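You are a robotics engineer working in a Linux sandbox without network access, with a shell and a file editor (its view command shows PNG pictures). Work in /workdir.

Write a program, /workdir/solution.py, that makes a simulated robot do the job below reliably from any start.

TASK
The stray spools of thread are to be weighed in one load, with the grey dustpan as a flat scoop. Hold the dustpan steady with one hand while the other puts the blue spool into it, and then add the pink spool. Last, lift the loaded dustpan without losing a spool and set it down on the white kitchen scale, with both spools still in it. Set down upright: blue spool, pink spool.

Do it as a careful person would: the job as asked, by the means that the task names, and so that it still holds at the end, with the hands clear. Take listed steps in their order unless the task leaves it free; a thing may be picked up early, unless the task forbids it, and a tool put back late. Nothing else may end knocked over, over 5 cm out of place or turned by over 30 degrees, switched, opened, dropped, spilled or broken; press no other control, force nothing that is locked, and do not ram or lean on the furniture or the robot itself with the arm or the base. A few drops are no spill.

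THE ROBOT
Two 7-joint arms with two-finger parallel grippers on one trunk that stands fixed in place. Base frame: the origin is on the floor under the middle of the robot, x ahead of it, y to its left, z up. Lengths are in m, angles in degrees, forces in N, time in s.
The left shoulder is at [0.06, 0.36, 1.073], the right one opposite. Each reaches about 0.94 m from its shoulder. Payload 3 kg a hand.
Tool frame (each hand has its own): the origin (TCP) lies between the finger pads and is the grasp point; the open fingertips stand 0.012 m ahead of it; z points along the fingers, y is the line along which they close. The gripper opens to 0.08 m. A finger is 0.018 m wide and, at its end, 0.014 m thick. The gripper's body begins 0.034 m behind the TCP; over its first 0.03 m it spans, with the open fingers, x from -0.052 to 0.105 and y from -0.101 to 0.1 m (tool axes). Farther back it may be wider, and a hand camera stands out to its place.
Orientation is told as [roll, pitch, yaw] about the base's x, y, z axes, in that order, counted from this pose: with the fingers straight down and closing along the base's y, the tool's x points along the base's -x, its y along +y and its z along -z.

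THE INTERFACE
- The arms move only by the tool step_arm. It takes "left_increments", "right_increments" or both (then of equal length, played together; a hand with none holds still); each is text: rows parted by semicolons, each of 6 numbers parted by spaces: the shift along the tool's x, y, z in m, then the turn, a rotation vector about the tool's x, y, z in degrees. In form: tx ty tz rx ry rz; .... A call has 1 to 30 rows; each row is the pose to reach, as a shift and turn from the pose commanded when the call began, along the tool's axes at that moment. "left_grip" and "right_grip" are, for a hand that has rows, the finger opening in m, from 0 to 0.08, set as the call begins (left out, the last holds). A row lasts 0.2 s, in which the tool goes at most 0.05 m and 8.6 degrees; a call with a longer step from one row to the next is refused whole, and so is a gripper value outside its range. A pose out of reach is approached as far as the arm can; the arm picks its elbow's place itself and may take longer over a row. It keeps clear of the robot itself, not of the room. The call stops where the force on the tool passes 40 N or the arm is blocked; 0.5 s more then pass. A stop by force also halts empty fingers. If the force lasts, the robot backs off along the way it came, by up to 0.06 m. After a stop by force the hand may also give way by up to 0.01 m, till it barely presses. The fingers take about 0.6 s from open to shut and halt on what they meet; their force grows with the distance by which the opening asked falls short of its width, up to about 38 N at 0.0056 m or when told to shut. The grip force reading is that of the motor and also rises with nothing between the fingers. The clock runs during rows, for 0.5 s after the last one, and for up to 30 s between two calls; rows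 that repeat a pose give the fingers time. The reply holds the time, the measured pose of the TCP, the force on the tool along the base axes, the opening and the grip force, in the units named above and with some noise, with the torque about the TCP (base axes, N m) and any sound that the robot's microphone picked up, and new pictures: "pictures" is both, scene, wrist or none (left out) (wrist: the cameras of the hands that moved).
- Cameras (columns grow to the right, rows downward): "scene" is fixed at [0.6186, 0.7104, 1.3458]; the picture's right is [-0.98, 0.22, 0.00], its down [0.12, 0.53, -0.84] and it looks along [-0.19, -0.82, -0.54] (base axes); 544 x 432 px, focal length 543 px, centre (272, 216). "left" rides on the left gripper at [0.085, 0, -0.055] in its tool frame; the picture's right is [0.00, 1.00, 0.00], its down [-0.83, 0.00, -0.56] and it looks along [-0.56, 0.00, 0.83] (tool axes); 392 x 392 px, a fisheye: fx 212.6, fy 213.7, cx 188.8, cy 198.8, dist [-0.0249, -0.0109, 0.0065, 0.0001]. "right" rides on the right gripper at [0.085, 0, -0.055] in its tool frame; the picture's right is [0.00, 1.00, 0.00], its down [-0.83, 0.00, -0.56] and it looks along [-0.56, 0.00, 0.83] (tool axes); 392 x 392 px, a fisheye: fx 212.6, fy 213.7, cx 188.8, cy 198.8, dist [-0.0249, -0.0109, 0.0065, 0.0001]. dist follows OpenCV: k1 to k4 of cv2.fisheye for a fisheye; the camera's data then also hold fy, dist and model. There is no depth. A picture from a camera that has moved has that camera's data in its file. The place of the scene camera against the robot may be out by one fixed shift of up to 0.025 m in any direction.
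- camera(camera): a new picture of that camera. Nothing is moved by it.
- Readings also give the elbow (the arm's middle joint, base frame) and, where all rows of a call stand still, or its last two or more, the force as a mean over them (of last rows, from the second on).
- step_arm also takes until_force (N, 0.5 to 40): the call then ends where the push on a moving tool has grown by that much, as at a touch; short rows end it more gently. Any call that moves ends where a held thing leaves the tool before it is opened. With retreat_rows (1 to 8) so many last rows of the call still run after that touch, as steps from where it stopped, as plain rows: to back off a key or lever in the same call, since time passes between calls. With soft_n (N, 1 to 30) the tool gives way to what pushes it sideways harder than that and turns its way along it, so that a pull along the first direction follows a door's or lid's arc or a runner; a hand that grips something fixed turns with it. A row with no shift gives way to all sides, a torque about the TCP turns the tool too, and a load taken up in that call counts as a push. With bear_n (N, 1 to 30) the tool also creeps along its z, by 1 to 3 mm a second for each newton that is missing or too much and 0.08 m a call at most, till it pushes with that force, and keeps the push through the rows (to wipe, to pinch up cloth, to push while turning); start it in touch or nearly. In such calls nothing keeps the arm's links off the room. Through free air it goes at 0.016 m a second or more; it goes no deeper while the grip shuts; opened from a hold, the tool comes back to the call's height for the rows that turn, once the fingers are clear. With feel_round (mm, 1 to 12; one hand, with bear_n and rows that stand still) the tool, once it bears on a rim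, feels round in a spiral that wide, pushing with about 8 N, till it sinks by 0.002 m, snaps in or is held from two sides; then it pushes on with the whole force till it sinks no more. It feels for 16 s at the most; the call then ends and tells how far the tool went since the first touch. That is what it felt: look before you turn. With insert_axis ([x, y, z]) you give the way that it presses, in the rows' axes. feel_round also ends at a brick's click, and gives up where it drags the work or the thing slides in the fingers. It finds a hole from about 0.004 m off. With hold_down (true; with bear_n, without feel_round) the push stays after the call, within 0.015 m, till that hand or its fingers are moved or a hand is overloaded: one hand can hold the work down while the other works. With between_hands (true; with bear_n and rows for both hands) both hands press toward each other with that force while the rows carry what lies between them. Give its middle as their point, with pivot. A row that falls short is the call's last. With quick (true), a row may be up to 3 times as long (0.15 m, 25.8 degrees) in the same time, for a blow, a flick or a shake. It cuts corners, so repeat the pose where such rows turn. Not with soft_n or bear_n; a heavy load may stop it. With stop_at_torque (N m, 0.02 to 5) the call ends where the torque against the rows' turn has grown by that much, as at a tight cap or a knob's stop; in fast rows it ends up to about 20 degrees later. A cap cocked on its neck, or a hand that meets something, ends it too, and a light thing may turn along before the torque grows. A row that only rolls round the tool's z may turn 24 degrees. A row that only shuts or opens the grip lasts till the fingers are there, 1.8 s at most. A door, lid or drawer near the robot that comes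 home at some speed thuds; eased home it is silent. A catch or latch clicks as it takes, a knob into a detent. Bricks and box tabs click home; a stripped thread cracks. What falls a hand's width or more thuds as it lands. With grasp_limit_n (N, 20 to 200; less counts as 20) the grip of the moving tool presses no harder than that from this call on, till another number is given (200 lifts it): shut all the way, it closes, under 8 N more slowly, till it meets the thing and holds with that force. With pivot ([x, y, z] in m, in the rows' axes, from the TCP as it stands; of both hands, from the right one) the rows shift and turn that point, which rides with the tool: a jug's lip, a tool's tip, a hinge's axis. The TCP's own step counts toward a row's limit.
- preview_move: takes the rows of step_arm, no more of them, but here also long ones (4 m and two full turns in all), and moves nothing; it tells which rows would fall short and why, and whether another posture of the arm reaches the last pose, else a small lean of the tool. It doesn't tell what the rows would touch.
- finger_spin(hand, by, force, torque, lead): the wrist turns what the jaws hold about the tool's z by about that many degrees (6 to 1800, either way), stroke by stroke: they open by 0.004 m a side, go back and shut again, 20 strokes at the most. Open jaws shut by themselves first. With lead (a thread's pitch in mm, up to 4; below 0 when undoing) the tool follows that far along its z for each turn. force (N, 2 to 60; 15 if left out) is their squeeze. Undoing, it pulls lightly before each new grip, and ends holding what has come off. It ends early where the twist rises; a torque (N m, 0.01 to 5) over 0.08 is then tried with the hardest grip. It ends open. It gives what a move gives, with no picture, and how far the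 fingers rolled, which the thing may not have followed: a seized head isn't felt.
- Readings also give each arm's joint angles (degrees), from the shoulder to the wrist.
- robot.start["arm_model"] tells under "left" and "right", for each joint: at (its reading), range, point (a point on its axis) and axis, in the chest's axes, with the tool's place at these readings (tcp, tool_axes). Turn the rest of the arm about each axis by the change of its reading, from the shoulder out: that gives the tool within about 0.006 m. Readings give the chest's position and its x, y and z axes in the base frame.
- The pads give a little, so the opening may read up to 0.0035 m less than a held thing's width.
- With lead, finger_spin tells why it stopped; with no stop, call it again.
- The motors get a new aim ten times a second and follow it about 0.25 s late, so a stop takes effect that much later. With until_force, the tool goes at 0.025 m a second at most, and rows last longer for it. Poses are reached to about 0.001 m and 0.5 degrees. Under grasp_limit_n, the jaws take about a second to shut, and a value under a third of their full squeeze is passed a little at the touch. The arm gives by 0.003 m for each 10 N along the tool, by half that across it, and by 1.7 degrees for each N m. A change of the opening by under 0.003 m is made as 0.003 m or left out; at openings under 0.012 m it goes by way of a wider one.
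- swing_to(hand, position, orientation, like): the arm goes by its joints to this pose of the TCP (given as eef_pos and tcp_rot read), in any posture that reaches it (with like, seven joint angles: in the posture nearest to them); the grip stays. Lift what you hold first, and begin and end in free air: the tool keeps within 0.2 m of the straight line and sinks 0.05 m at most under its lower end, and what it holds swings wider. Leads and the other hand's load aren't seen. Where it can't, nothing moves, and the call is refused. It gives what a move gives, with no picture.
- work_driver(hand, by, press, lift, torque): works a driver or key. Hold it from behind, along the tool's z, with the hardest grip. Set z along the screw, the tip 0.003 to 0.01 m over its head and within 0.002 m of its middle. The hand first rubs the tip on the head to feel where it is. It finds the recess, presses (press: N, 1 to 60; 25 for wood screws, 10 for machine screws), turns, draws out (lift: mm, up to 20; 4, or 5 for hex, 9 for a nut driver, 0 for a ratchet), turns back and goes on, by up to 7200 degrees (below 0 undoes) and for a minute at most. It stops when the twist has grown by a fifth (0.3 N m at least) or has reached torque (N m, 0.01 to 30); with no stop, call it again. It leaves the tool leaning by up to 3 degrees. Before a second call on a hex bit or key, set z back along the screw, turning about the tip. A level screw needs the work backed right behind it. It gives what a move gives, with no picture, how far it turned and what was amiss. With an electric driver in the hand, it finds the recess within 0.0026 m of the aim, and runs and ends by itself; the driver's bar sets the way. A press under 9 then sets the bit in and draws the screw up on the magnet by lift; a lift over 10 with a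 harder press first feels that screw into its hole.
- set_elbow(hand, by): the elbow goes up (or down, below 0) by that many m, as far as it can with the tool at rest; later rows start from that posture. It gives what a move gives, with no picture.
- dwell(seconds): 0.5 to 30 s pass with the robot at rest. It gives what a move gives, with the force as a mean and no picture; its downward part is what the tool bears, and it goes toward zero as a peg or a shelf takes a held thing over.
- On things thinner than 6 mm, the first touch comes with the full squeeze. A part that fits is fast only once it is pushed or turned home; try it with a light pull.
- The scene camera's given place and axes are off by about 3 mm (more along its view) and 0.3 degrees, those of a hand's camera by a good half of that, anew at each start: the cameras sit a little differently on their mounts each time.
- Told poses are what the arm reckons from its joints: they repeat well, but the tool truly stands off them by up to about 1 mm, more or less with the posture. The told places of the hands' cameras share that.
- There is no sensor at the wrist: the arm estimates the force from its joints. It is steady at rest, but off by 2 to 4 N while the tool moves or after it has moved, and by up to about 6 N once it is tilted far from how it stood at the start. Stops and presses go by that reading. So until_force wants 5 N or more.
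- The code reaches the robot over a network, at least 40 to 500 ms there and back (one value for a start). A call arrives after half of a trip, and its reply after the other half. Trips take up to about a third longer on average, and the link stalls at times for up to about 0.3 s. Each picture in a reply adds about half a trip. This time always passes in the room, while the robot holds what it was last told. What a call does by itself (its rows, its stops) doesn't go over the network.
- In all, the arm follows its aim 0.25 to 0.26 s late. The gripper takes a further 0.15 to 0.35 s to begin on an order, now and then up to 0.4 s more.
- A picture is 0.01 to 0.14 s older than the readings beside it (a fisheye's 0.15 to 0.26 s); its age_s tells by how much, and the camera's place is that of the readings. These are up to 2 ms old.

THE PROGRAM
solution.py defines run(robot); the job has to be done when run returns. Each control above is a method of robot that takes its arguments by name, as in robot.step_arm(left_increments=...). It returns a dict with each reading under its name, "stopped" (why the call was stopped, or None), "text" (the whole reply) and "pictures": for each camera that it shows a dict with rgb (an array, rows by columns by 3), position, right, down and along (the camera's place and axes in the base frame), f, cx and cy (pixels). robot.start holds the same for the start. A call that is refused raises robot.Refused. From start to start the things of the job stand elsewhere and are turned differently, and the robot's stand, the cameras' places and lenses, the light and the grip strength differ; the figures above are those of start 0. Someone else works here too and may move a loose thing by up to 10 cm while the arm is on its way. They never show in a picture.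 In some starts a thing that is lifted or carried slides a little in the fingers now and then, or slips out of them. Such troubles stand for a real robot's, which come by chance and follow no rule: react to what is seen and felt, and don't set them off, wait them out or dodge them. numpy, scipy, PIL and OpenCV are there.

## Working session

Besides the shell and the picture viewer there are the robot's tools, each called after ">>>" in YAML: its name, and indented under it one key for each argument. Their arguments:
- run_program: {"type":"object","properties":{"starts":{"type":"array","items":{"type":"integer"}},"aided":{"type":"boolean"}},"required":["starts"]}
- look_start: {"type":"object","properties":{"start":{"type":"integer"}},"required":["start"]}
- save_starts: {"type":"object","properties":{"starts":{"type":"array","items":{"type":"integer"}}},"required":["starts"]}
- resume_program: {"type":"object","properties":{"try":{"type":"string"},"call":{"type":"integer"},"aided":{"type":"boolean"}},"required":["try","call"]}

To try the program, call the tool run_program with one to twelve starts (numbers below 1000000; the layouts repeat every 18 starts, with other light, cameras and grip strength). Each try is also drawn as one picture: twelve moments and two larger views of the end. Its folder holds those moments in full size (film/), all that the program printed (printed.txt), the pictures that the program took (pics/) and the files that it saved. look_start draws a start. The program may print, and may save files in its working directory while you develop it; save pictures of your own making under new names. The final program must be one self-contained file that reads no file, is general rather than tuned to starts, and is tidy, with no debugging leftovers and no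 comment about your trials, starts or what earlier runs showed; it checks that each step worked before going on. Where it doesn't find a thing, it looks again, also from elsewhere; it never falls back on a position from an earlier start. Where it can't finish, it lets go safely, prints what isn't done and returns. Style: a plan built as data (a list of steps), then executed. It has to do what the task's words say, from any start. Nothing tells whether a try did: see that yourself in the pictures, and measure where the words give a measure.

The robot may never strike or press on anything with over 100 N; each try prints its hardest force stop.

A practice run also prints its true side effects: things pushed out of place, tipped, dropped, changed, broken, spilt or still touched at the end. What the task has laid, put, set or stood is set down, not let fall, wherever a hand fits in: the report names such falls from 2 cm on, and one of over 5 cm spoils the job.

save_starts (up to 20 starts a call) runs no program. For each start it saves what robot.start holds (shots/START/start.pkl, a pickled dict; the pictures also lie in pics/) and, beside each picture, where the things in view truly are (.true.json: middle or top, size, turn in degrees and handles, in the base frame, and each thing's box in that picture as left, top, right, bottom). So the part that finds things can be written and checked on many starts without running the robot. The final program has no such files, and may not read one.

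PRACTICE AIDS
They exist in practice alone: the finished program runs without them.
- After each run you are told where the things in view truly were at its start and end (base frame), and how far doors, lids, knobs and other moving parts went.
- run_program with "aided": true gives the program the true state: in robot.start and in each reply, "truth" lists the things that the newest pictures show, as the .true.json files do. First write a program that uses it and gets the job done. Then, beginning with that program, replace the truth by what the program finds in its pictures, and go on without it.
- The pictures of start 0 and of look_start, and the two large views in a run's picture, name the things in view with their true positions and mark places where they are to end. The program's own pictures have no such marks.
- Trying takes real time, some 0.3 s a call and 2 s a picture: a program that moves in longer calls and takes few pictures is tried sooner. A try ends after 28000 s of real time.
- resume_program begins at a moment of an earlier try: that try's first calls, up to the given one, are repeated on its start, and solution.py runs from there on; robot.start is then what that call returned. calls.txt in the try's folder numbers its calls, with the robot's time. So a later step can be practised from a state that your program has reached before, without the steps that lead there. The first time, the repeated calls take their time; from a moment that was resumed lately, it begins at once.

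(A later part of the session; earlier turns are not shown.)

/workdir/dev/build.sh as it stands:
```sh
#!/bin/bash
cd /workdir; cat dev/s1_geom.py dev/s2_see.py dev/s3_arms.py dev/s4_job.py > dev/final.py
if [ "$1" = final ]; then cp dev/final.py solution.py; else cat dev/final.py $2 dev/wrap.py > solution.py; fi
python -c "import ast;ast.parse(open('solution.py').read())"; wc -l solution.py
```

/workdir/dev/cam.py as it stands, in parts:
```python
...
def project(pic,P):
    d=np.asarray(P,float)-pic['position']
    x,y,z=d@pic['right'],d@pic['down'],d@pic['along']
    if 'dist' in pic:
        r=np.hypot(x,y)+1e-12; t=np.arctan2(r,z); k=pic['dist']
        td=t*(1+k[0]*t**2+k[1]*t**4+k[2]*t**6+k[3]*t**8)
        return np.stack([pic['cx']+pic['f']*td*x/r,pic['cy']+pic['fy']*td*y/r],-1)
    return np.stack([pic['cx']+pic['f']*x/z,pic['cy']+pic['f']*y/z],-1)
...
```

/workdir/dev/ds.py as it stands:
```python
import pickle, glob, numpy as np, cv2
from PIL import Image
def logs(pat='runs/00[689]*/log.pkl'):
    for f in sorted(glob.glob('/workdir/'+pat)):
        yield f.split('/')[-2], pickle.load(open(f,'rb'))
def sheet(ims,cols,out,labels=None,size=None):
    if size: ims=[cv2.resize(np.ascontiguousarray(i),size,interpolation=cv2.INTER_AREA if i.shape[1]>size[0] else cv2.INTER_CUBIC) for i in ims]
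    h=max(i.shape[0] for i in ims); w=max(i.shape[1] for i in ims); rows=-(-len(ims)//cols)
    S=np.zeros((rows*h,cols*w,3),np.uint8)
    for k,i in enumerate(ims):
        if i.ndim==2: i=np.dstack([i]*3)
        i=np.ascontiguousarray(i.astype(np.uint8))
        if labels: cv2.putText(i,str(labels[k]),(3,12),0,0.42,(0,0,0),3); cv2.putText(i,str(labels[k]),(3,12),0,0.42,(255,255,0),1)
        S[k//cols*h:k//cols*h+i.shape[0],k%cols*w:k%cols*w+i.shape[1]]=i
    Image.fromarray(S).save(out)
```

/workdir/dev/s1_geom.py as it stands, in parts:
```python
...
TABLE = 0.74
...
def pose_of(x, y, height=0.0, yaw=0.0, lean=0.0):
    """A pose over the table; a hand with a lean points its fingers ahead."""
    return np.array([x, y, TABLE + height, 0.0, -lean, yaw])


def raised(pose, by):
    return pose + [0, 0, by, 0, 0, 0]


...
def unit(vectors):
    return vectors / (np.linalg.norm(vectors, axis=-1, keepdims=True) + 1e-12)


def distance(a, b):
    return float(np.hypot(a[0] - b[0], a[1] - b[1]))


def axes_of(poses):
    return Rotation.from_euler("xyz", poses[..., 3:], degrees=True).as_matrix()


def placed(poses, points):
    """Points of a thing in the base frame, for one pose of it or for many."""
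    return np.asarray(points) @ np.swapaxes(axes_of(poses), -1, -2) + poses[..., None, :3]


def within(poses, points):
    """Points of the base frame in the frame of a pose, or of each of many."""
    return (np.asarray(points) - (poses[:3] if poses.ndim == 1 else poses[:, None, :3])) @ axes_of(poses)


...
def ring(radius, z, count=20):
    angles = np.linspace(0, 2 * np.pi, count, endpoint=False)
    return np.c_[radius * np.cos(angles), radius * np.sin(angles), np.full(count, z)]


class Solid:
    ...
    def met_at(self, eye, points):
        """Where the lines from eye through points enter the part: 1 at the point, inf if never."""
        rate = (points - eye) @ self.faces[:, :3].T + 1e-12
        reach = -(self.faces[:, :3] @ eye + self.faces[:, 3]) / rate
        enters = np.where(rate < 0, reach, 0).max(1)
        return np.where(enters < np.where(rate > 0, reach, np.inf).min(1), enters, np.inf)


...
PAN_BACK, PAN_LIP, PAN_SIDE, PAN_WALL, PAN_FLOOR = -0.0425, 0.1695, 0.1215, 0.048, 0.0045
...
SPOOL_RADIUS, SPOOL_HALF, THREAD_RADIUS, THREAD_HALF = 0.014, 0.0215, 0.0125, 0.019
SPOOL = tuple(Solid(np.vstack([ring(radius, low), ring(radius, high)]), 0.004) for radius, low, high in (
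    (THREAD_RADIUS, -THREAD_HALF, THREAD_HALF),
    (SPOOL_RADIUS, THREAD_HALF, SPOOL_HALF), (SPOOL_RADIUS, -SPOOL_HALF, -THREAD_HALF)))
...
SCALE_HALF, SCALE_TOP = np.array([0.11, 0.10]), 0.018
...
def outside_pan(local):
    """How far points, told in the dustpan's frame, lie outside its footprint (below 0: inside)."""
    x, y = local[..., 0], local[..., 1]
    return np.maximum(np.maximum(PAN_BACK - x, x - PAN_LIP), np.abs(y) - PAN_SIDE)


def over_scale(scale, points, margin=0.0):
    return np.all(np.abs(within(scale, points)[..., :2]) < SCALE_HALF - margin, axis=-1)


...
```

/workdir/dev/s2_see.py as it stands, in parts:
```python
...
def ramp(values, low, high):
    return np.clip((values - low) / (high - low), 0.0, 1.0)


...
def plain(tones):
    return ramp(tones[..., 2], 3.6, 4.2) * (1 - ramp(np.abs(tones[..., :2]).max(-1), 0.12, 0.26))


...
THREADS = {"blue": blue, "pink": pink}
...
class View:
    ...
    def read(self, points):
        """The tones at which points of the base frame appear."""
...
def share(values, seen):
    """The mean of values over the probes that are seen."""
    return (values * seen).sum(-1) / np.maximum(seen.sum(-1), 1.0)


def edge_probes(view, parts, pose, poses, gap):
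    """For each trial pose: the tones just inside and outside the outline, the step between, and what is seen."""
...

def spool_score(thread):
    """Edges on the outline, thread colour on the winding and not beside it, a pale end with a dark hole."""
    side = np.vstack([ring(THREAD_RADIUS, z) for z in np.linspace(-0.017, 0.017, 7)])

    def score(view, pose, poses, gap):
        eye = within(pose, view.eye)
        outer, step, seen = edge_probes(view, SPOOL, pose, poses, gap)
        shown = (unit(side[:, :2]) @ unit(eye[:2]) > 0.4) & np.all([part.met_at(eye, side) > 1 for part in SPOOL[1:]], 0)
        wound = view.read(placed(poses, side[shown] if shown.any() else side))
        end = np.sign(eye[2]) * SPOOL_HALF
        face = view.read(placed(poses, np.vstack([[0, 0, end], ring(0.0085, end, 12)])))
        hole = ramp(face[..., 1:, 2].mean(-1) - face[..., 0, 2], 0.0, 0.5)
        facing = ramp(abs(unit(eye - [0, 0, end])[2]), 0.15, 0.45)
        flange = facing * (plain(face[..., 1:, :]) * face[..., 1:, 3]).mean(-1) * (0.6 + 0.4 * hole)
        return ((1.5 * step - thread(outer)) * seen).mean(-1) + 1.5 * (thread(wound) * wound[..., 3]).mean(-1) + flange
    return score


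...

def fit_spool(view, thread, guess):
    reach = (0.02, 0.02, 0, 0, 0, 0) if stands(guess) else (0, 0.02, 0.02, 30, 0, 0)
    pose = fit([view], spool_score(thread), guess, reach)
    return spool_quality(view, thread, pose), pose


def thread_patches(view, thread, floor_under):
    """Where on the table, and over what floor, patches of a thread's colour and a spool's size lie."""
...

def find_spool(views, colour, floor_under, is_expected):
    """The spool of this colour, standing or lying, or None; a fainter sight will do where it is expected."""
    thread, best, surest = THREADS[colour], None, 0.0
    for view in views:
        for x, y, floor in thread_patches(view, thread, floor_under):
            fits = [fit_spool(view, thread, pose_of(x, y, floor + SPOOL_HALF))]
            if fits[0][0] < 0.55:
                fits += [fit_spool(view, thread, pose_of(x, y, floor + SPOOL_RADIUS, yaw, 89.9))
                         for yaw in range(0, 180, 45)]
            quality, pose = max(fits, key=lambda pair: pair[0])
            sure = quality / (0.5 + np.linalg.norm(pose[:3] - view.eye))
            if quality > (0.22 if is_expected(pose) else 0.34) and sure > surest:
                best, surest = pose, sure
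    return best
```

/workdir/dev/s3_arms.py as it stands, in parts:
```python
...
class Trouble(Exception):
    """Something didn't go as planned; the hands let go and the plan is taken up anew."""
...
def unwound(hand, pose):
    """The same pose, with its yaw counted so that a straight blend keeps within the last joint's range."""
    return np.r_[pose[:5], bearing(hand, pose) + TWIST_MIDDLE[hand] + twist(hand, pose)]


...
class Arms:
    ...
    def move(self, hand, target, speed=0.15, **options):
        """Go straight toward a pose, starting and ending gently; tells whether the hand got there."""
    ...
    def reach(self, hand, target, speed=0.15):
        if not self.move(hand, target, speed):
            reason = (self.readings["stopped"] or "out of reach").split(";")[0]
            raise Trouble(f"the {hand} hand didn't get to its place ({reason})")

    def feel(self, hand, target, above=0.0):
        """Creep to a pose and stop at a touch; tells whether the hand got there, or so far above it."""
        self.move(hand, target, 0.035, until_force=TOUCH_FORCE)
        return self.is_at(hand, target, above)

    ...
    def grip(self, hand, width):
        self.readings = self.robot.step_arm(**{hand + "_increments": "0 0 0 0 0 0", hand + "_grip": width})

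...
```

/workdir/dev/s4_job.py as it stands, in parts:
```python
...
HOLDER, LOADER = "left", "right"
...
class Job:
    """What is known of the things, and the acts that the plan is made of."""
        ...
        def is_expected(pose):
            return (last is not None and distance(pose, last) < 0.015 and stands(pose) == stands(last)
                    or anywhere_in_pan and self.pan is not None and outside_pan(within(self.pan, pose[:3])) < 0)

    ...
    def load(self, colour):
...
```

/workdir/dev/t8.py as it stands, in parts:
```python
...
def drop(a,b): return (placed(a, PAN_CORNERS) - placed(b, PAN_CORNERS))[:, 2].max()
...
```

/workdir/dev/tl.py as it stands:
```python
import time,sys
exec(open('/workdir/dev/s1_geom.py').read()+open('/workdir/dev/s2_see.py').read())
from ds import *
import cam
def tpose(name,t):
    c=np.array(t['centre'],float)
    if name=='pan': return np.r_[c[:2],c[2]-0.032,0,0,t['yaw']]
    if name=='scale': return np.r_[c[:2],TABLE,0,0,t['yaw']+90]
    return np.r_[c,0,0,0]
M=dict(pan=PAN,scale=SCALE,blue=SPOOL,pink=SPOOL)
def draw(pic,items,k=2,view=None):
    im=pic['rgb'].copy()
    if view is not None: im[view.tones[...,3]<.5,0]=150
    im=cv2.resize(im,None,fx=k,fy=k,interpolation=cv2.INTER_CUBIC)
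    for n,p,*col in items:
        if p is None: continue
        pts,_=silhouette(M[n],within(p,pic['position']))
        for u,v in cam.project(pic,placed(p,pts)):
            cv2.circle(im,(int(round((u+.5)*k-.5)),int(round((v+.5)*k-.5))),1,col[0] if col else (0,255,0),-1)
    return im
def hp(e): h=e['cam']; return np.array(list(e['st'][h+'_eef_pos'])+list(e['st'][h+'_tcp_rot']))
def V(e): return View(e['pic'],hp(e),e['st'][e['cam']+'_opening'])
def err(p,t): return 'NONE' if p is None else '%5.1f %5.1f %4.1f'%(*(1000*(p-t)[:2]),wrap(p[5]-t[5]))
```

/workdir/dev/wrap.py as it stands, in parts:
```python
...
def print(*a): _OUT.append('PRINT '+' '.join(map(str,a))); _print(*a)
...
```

```bash
cd /workdir; python - <<'E'
s=open('dev/s2_see.py').read()
a=s.index('def spool_score(thread):'); b=s.index('def fit_spool(')
s=s[:a]+'''def end_face(view, eye, poses):
    """For a spool's nearer end: how squarely it faces the eye, how pale it is and how clearly its hole shows."""
    end = np.sign(eye[2]) * SPOOL_HALF
    face = view.read(placed(poses, np.vstack([ring(0.0012, end, 4), ring(0.0085, end, 12)])))
    middle, around = face[..., :4, :], face[..., 4:, :]
    hole = ramp(np.percentile(around[..., 2], 25, axis=-1) - middle[..., 2].mean(-1), 0.05, 0.5) * middle[..., 3].min(-1)
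    return ramp(abs(unit(eye - [0, 0, end])[2]), 0.2, 0.45), (plain(around) * around[..., 3]).mean(-1), hole


def spool_score(thread):
    """Edges on the outline, thread colour on the winding and not beside it, a pale end with a dark hole."""
    side = np.vstack([ring(THREAD_RADIUS, z) for z in np.linspace(-0.017, 0.017, 7)])

    def score(view, pose, poses, gap):
        eye = within(pose, view.eye)
        outer, step, seen = edge_probes(view, SPOOL, pose, poses, gap)
        shown = np.all([part.met_at(eye, side) > 1 for part in SPOOL[1:]], 0) & (unit(side[:, :2]) @ unit(eye[:2]) > 0.4)
        wound = view.read(placed(poses, side[shown] if shown.any() else side))
        facing, pale, hole = end_face(view, eye, poses)
        return (((1.5 * step - thread(outer)) * seen).mean(-1) + 1.5 * (thread(wound) * wound[..., 3]).mean(-1)
                + facing * (0.6 * pale + 0.4 * hole))
    return score


def spool_quality(view, thread, pose):
    """From 0 to 1, how well thread, flanges, outline and, from close by, the hole agree with a spool at this pose."""
    eye = within(pose, view.eye)
    near = view.rays @ unit(pose[:3] - view.eye) > np.cos(0.036 / np.linalg.norm(eye))
    tones = view.tones[near]
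    depths = np.array([part.met_at(eye, eye + view.rays[near] @ axes_of(pose)) for part in SPOOL])
    hit = np.isfinite(depths.min(0))
    wound, seen = hit & (depths.argmin(0) == 0), tones[:, 3]
    _, step, edge_seen = edge_probes(view, SPOOL, pose, pose, 0.0025)
    overlap = (thread(tones) * wound * seen).sum() / max((np.maximum(thread(tones), wound) * seen).sum(), 1.0)
    facing, _, hole = end_face(view, eye, pose)
    flanges = max(share(plain(tones), seen * (hit & ~wound)), 0.85 * facing * hole)
    flanges *= 1 - 0.5 * facing * (1 - hole) * ramp(-np.linalg.norm(eye), -0.38, -0.28)
    return overlap * flanges * share(step, edge_seen) * (edge_seen.mean() > 0.8)


'''+s[b:]
a=s.index('def find_spool(')
s=s[:a]+'''def find_spool(views, colour, floor_under, is_expected):
    """The spool of this colour, standing or lying, or None; a sight counts for more if it is as expected."""
    thread, best, surest = THREADS[colour], None, 0.0
    for view in views:
        for x, y, floor in thread_patches(view, thread, floor_under):
            fits = [fit_spool(view, thread, pose_of(x, y, floor + SPOOL_HALF))]
            if fits[0][0] < 0.55:
                fits += [fit_spool(view, thread, pose_of(x, y, floor + SPOOL_RADIUS, yaw, 89.9))
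                         for yaw in range(0, 180, 30)]
            for quality, pose in fits:
                quality *= 1.45 if is_expected(pose) else 1.0
                sure = quality / (0.5 + np.linalg.norm(pose[:3] - view.eye))
                if quality > 0.34 and sure > surest:
                    best, surest = pose, sure
    return best
'''
open('dev/s2_see.py','w').write(s)
E
cat > dev/t13.py <<'E'
# all spool fits (upright and lying) of logged looks -> tmp/fits.pkl
import sys; sys.path.insert(0,'dev')
from tl import *
from multiprocessing import Pool
def job(f):
    out=[]
    for i,e in enumerate(pickle.load(open(f,'rb'))):
        if 'sag' in e['tag'] or 'grip_to_lift' in e['tag'] or 'straddle' in e['tag']: continue
        K=e['known']
        if not all(k in K for k in('pan','scale','blue','pink')): continue
        v=V(e); pan=tpose('pan',K['pan']); sc=tpose('scale',K['scale'])
        def floor(p):
            if outside_pan(within(pan,p))<0: return pan[2]-TABLE+PAN_FLOOR
            return SCALE_TOP if over_scale(sc,p) else 0.
        for col,th in THREADS.items():
            for x,y,fl in thread_patches(v,th,floor):
                fits=[fit_spool(v,th,pose_of(x,y,fl+SPOOL_HALF))]+[fit_spool(v,th,pose_of(x,y,fl+SPOOL_RADIUS,yaw,89.9)) for yaw in range(0,180,30)]
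                out.append(dict(f=f,i=i,col=col,fits=fits,d=distance((x,y),K[col]['centre']),tilt=K[col]['tilt'],tag=e['tag'],truth=K[col],dist=np.linalg.norm(v.eye-[x,y,.76])))
    return out
fs=sorted(sum([glob.glob('runs/%s*/log.pkl'%r) for r in sys.argv[2:]],[]))
cv2.setNumThreads(1)
with Pool() as P: R=sum(P.map(job,fs,1),[])
pickle.dump(R,open(sys.argv[1],'wb')); print(len(R))
E
cat > dev/t15.py <<'E'
import sys; sys.path.insert(0,'dev')
from tl import *
np.set_printoptions(precision=2,suppress=True,linewidth=200)
R=pickle.load(open(sys.argv[1],'rb'))
for r in R:
    r['u']=r['fits'][0][0]; r['l'],r['lp']=max(r['fits'][1:],key=lambda f:f[0]); r['n']='%s:%d %s %.2f %s u %.2f l %.2f'%(r['f'][5:-8],r['i'],r['col'],r['dist'],r['tag'][:28],r['u'],r['l'])
pc=lambda x:np.percentile(x,[0,2,10,50,90,98,100]) if len(x) else None
for name,lo,hi in(('near',0,.3),('far',.3,1)):
    S=[r for r in R if lo<r['dist']<hi]
    U=[r for r in S if r['d']<.025 and r['tilt']<15 and max(r['u'],r['l'])>0]; L=[r for r in S if r['d']<.025 and r['tilt']>60 and max(r['u'],r['l'])>0]; F=[r for r in S if r['d']>.05]
    print(name,'upright',len(U),'u',pc([r['u'] for r in U]),'l',pc([r['l'] for r in U]),'err',pc([1e3*distance(r['fits'][0][1],r['truth']['centre']) for r in U]))
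    print(name,'lying',len(L),'u',pc([r['u'] for r in L]),'l',pc([r['l'] for r in L]),'err',pc([1e3*distance(r['lp'],r['truth']['centre']) for r in L]))
    print(name,'false',len(F),pc([max(r['u'],r['l']) for r in F]))
    for r in U:
        if r['l']>max(.8*r['u'],.22) or (r['u']<.34 and name=='near'): print('  U',r['n'])
    for r in L:
        if r['u']>max(.7*r['l'],.22) or r['l']<.34: print('  L',r['n'])
    for r in F:
        if max(r['u'],r['l'])>.25: print('  F',r['n'],round(r['d'],2))
E
time OMP_NUM_THREADS=1 OPENBLAS_NUM_THREADS=1 python dev/t13.py tmp/fits.pkl 017 018 014 016; python dev/t15.py tmp/fits.pkl
```

```text
943
near upright 382 u [0.   0.   0.46 0.59 0.71 0.75 0.77] l [0.01 0.02 0.03 0.04 0.15 0.23 0.34] err [ 0.05  0.4   0.71  2.24  4.35  7.27 12.95]
near lying 35 u [0.03 0.03 0.04 0.17 0.19 0.2  0.21] l [0.27 0.28 0.35 0.53 0.64 0.65 0.65] err [ 2.39  2.4   2.97  4.32  7.04 10.36 10.5 ]
near false 0 None
  U 016_start31:6 pink 0.22 hold_pan/look_into_pan/look u 0.00 l 0.01
  U 016_start31:10 pink 0.27 load/approach/look u 0.38 l 0.31
  U 016_start31:11 pink 0.17 load/approach/look u 0.37 l 0.34
  U 016_start31:12 pink 0.17 load/approach/look u 0.36 l 0.34
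  U 017_start39:10 pink 0.26 load/approach/look u 0.00 l 0.05
  U 017_start39:11 pink 0.26 load/approach/look u 0.00 l 0.04
  U 017_start45:8 blue 0.16 load/approach/look u 0.00 l 0.02
  U 017_start45:9 blue 0.16 load/approach/look u 0.00 l 0.04
  U 017_start46:2 blue 0.29 survey/look u 0.28 l 0.02
  U 017_start48:12 blue 0.30 load/approach/look u 0.00 l 0.18
  U 017_start49:6 pink 0.22 hold_pan/look_into_pan/look u 0.00 l 0.02
  U 018_start46:15 blue 0.19 stand_up/take_spool/approach u 0.00 l 0.16
  U 018_start46:16 blue 0.19 stand_up/take_spool/approach u 0.00 l 0.17
  L 017_start46:73 pink 0.23 hold_pan/look_into_pan/look u 0.03 l 0.28
  L 017_start46:82 pink 0.23 hold_pan/look_into_pan/look u 0.04 l 0.27
  L 017_start46:91 pink 0.23 hold_pan/look_into_pan/look u 0.03 l 0.30
  L 017_start46:100 pink 0.23 hold_pan/look_into_pan/look u 0.04 l 0.30
far upright 279 u [0.   0.   0.28 0.51 0.61 0.68 0.75] l [0.01 0.02 0.03 0.13 0.32 0.4  0.48] err [ 0.32  0.52  1.17  2.9   6.01 13.11 27.01]
far lying 24 u [0.08 0.08 0.08 0.13 0.21 0.22 0.23] l [0.43 0.43 0.43 0.52 0.58 0.59 0.59] err [2.24 2.52 2.86 4.15 4.66 4.95 5.04]
far false 183 [0.   0.   0.   0.05 0.22 0.26 0.31]
  U 017_start38:17 blue 0.55 survey/look u 0.50 l 0.41
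  U 017_start38:17 pink 0.53 survey/look u 0.39 l 0.32
  U 017_start39:56 blue 0.42 survey/look u 0.41 l 0.34
  U 017_start39:66 blue 0.42 survey/look u 0.37 l 0.32
  U 017_start44:40 blue 0.44 weigh/look_at_scale/look u 0.58 l 0.48
  U 017_start46:47 blue 0.30 load/approach/look u 0.00 l 0.28
  U 018_start46:26 blue 0.37 load/take_spool/approach/loo u 0.00 l 0.31
  U 018_start46:30 blue 0.45 weigh/look_from/look u 0.53 l 0.43
  F 014_start12:13 blue 0.58 load/approach/look u 0.00 l 0.26 0.51
  F 016_start25:8 blue 0.65 hold_pan/look_into_pan/look u 0.00 l 0.26 0.75
  F 016_start33:0 pink 0.74 survey/look u 0.00 l 0.26 0.32
  F 017_start39:9 blue 0.62 load/approach/look u 0.00 l 0.31 0.51
  F 017_start39:115 blue 0.67 survey/look u 0.27 l 0.22 0.92
  F 017_start40:0 pink 0.74 survey/look u 0.00 l 0.26 0.37
  F 017_start41:5 blue 0.64 hold_pan/look_into_pan/look u 0.00 l 0.26 0.62
real	2m53.946s
user	5m29.262s
sys	0m1.920s
```

```bash
cd /workdir; cat > dev/t12.py <<'E'
import sys; sys.path.insert(0,'dev')
from tl import *
ims=[];lab=[]
for a in sys.argv[1:]:
    r,i,col=a.split(':'); e=pickle.load(open(glob.glob('runs/'+r+'/log.pkl')[0],'rb'))[int(i)]
    v=V(e); th=THREADS[col]; K=e['known']; pan=tpose('pan',K['pan']); sc=tpose('scale',K['scale'])
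    def floor(p):
        if outside_pan(within(pan,p))<0: return pan[2]-TABLE+PAN_FLOOR
        return SCALE_TOP if over_scale(sc,p) else 0.
    x,y,_=K[col]['centre']; items=[]
    for px,py,fl in thread_patches(v,th,floor):
        if distance((px,py),(x,y))>.04: continue
        fits=[fit_spool(v,th,pose_of(px,py,fl+SPOOL_HALF))]+[fit_spool(v,th,pose_of(px,py,fl+SPOOL_RADIUS,yaw,89.9)) for yaw in range(0,180,30)]
        b=max(fits[1:],key=lambda f:f[0]); items+=[(col,fits[0][1]),(col,b[1],(255,255,0))]
        print(a,'%.2f %.2f'%(fits[0][0],b[0]),np.round(end_face(v,within(fits[0][1],v.eye),fits[0][1]),2),np.round(end_face(v,within(b[1],v.eye),b[1]),2))
    im=draw(e['pic'],items,4,v)
    u,w=(cam.project(e['pic'],np.array([K[col]['centre']]))[0]*4).astype(int)
    im=np.pad(im,((190,190),(190,190),(0,0)))[w:w+380,u:u+380]; ims.append(im); lab.append(a)
sheet(ims,min(4,len(ims)),'tmp/a.png',lab)
E
python dev/t12.py 016_start31:10:pink 016_start31:11:pink 017_start46:2:blue 017_start46:73:pink 017_start46:91:pink 017_start38:17:blue 017_start44:40:blue 018_start46:26:blue
```

```text
016_start31:10:pink 0.38 0.31 [1.   1.   0.92] [1. 1. 1.]
016_start31:11:pink 0.37 0.34 [1. 1. 1.] [1. 1. 1.]
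017_start46:2:blue 0.28 0.02 [1. 1. 1.] [1.   0.36 0.  ]
017_start46:73:pink 0.03 0.28 [1.   0.47 0.  ] [0.02 0.04 0.07]
017_start46:91:pink 0.03 0.30 [1.   0.47 0.  ] [0.   0.97 0.  ]
017_start38:17:blue 0.50 0.41 [1.   1.   0.23] [1. 1. 0.]
017_start44:40:blue 0.58 0.48 [1.   1.   0.53] [1.   0.95 0.  ]
018_start46:26:blue 0.00 0.31 [1.   0.25 0.  ] [1.   0.91 0.  ]
```

View /workdir/tmp/a.png

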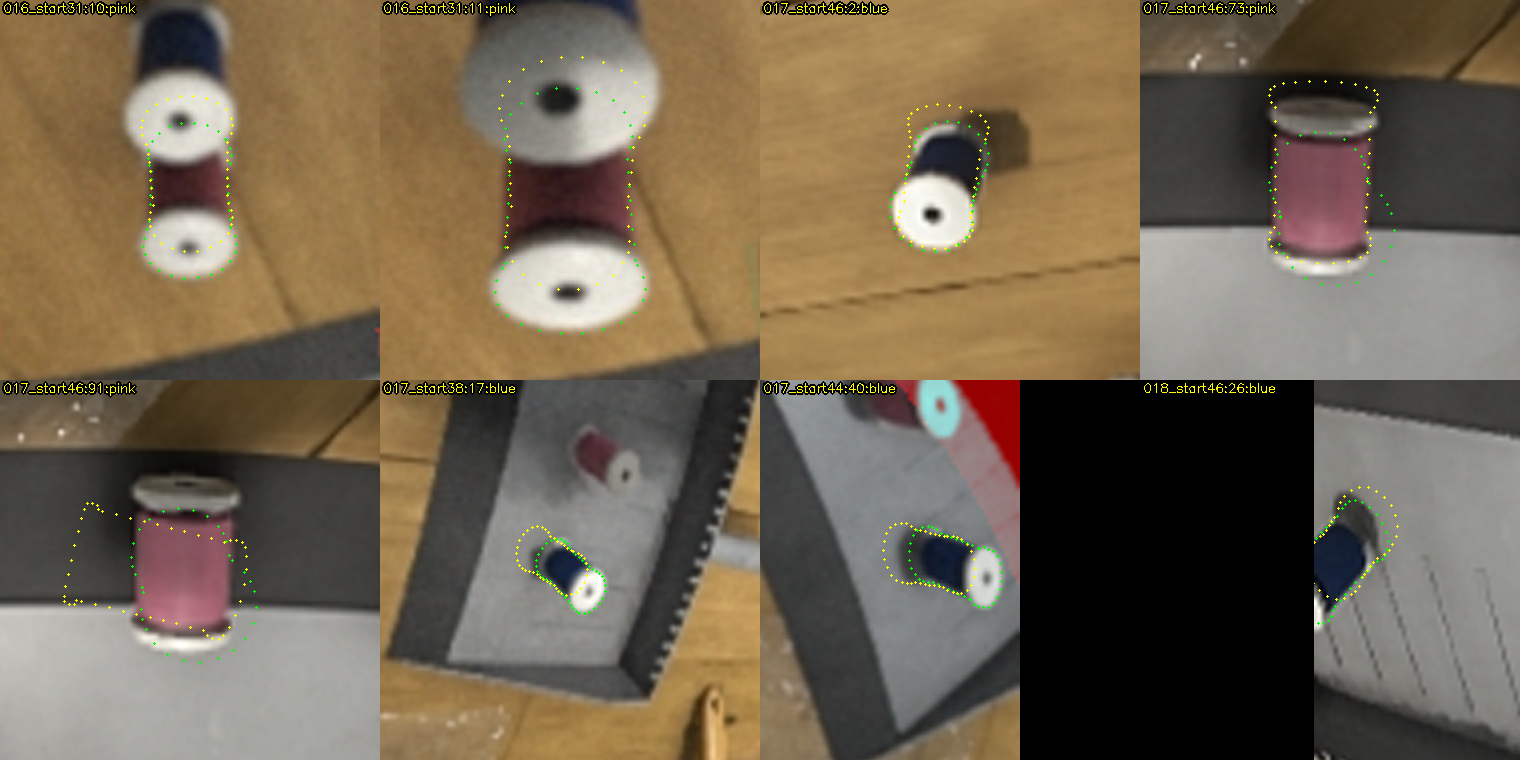

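```bash
cd /workdir
cat > dev/drop.py <<'E'


# ---- dev only: tips one spool on its way, to practise the recovery
_put=Job.put_spool; _DROP={}
def _put_spool(self,colour,put):
    if not _DROP:
        p=self.arms.robot.start['left_eef_pos']+self.arms.robot.start['right_eef_pos']
        rng=np.random.default_rng(int(abs(sum(p))*1e4)+int(self.arms.robot.start['pictures']['scene']['rgb'].sum())%1000)
        _DROP.update(colour=rng.choice(['blue','pink']),at=rng.choice([0,.5,1,1]),roll=rng.uniform(-1,1)*25,lean=rng.choice([-30,30]),done=False)
    if colour==_DROP['colour'] and not _DROP['done']:
        _DROP['done']=True; take=self.arms.pose(LOADER); put=unwound(LOADER,put)
        self.arms.reach(LOADER,raised(take,.065),.06)
        p=raised(take+(put-take)*_DROP['at'],.065); self.arms.reach(LOADER,p,.1)
        p[4]=-abs(_DROP['lean']); p[3]=_DROP['roll']*.5
        self.arms.move(LOADER,p,.1)
        if outside_pan(within(self.pan,p[:3]))>.06: self.arms.feel(LOADER,raised(p,-.03))
        self.arms.grip(LOADER,.04); self.held[LOADER]=None
        raise Trouble('practice drop %s %s'%(colour,_DROP['at']))
    return _put(self,colour,put)
Job.put_spool=_put_spool
E
dev/build.sh dev dev/drop.py
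```

```text
1208 solution.py
```

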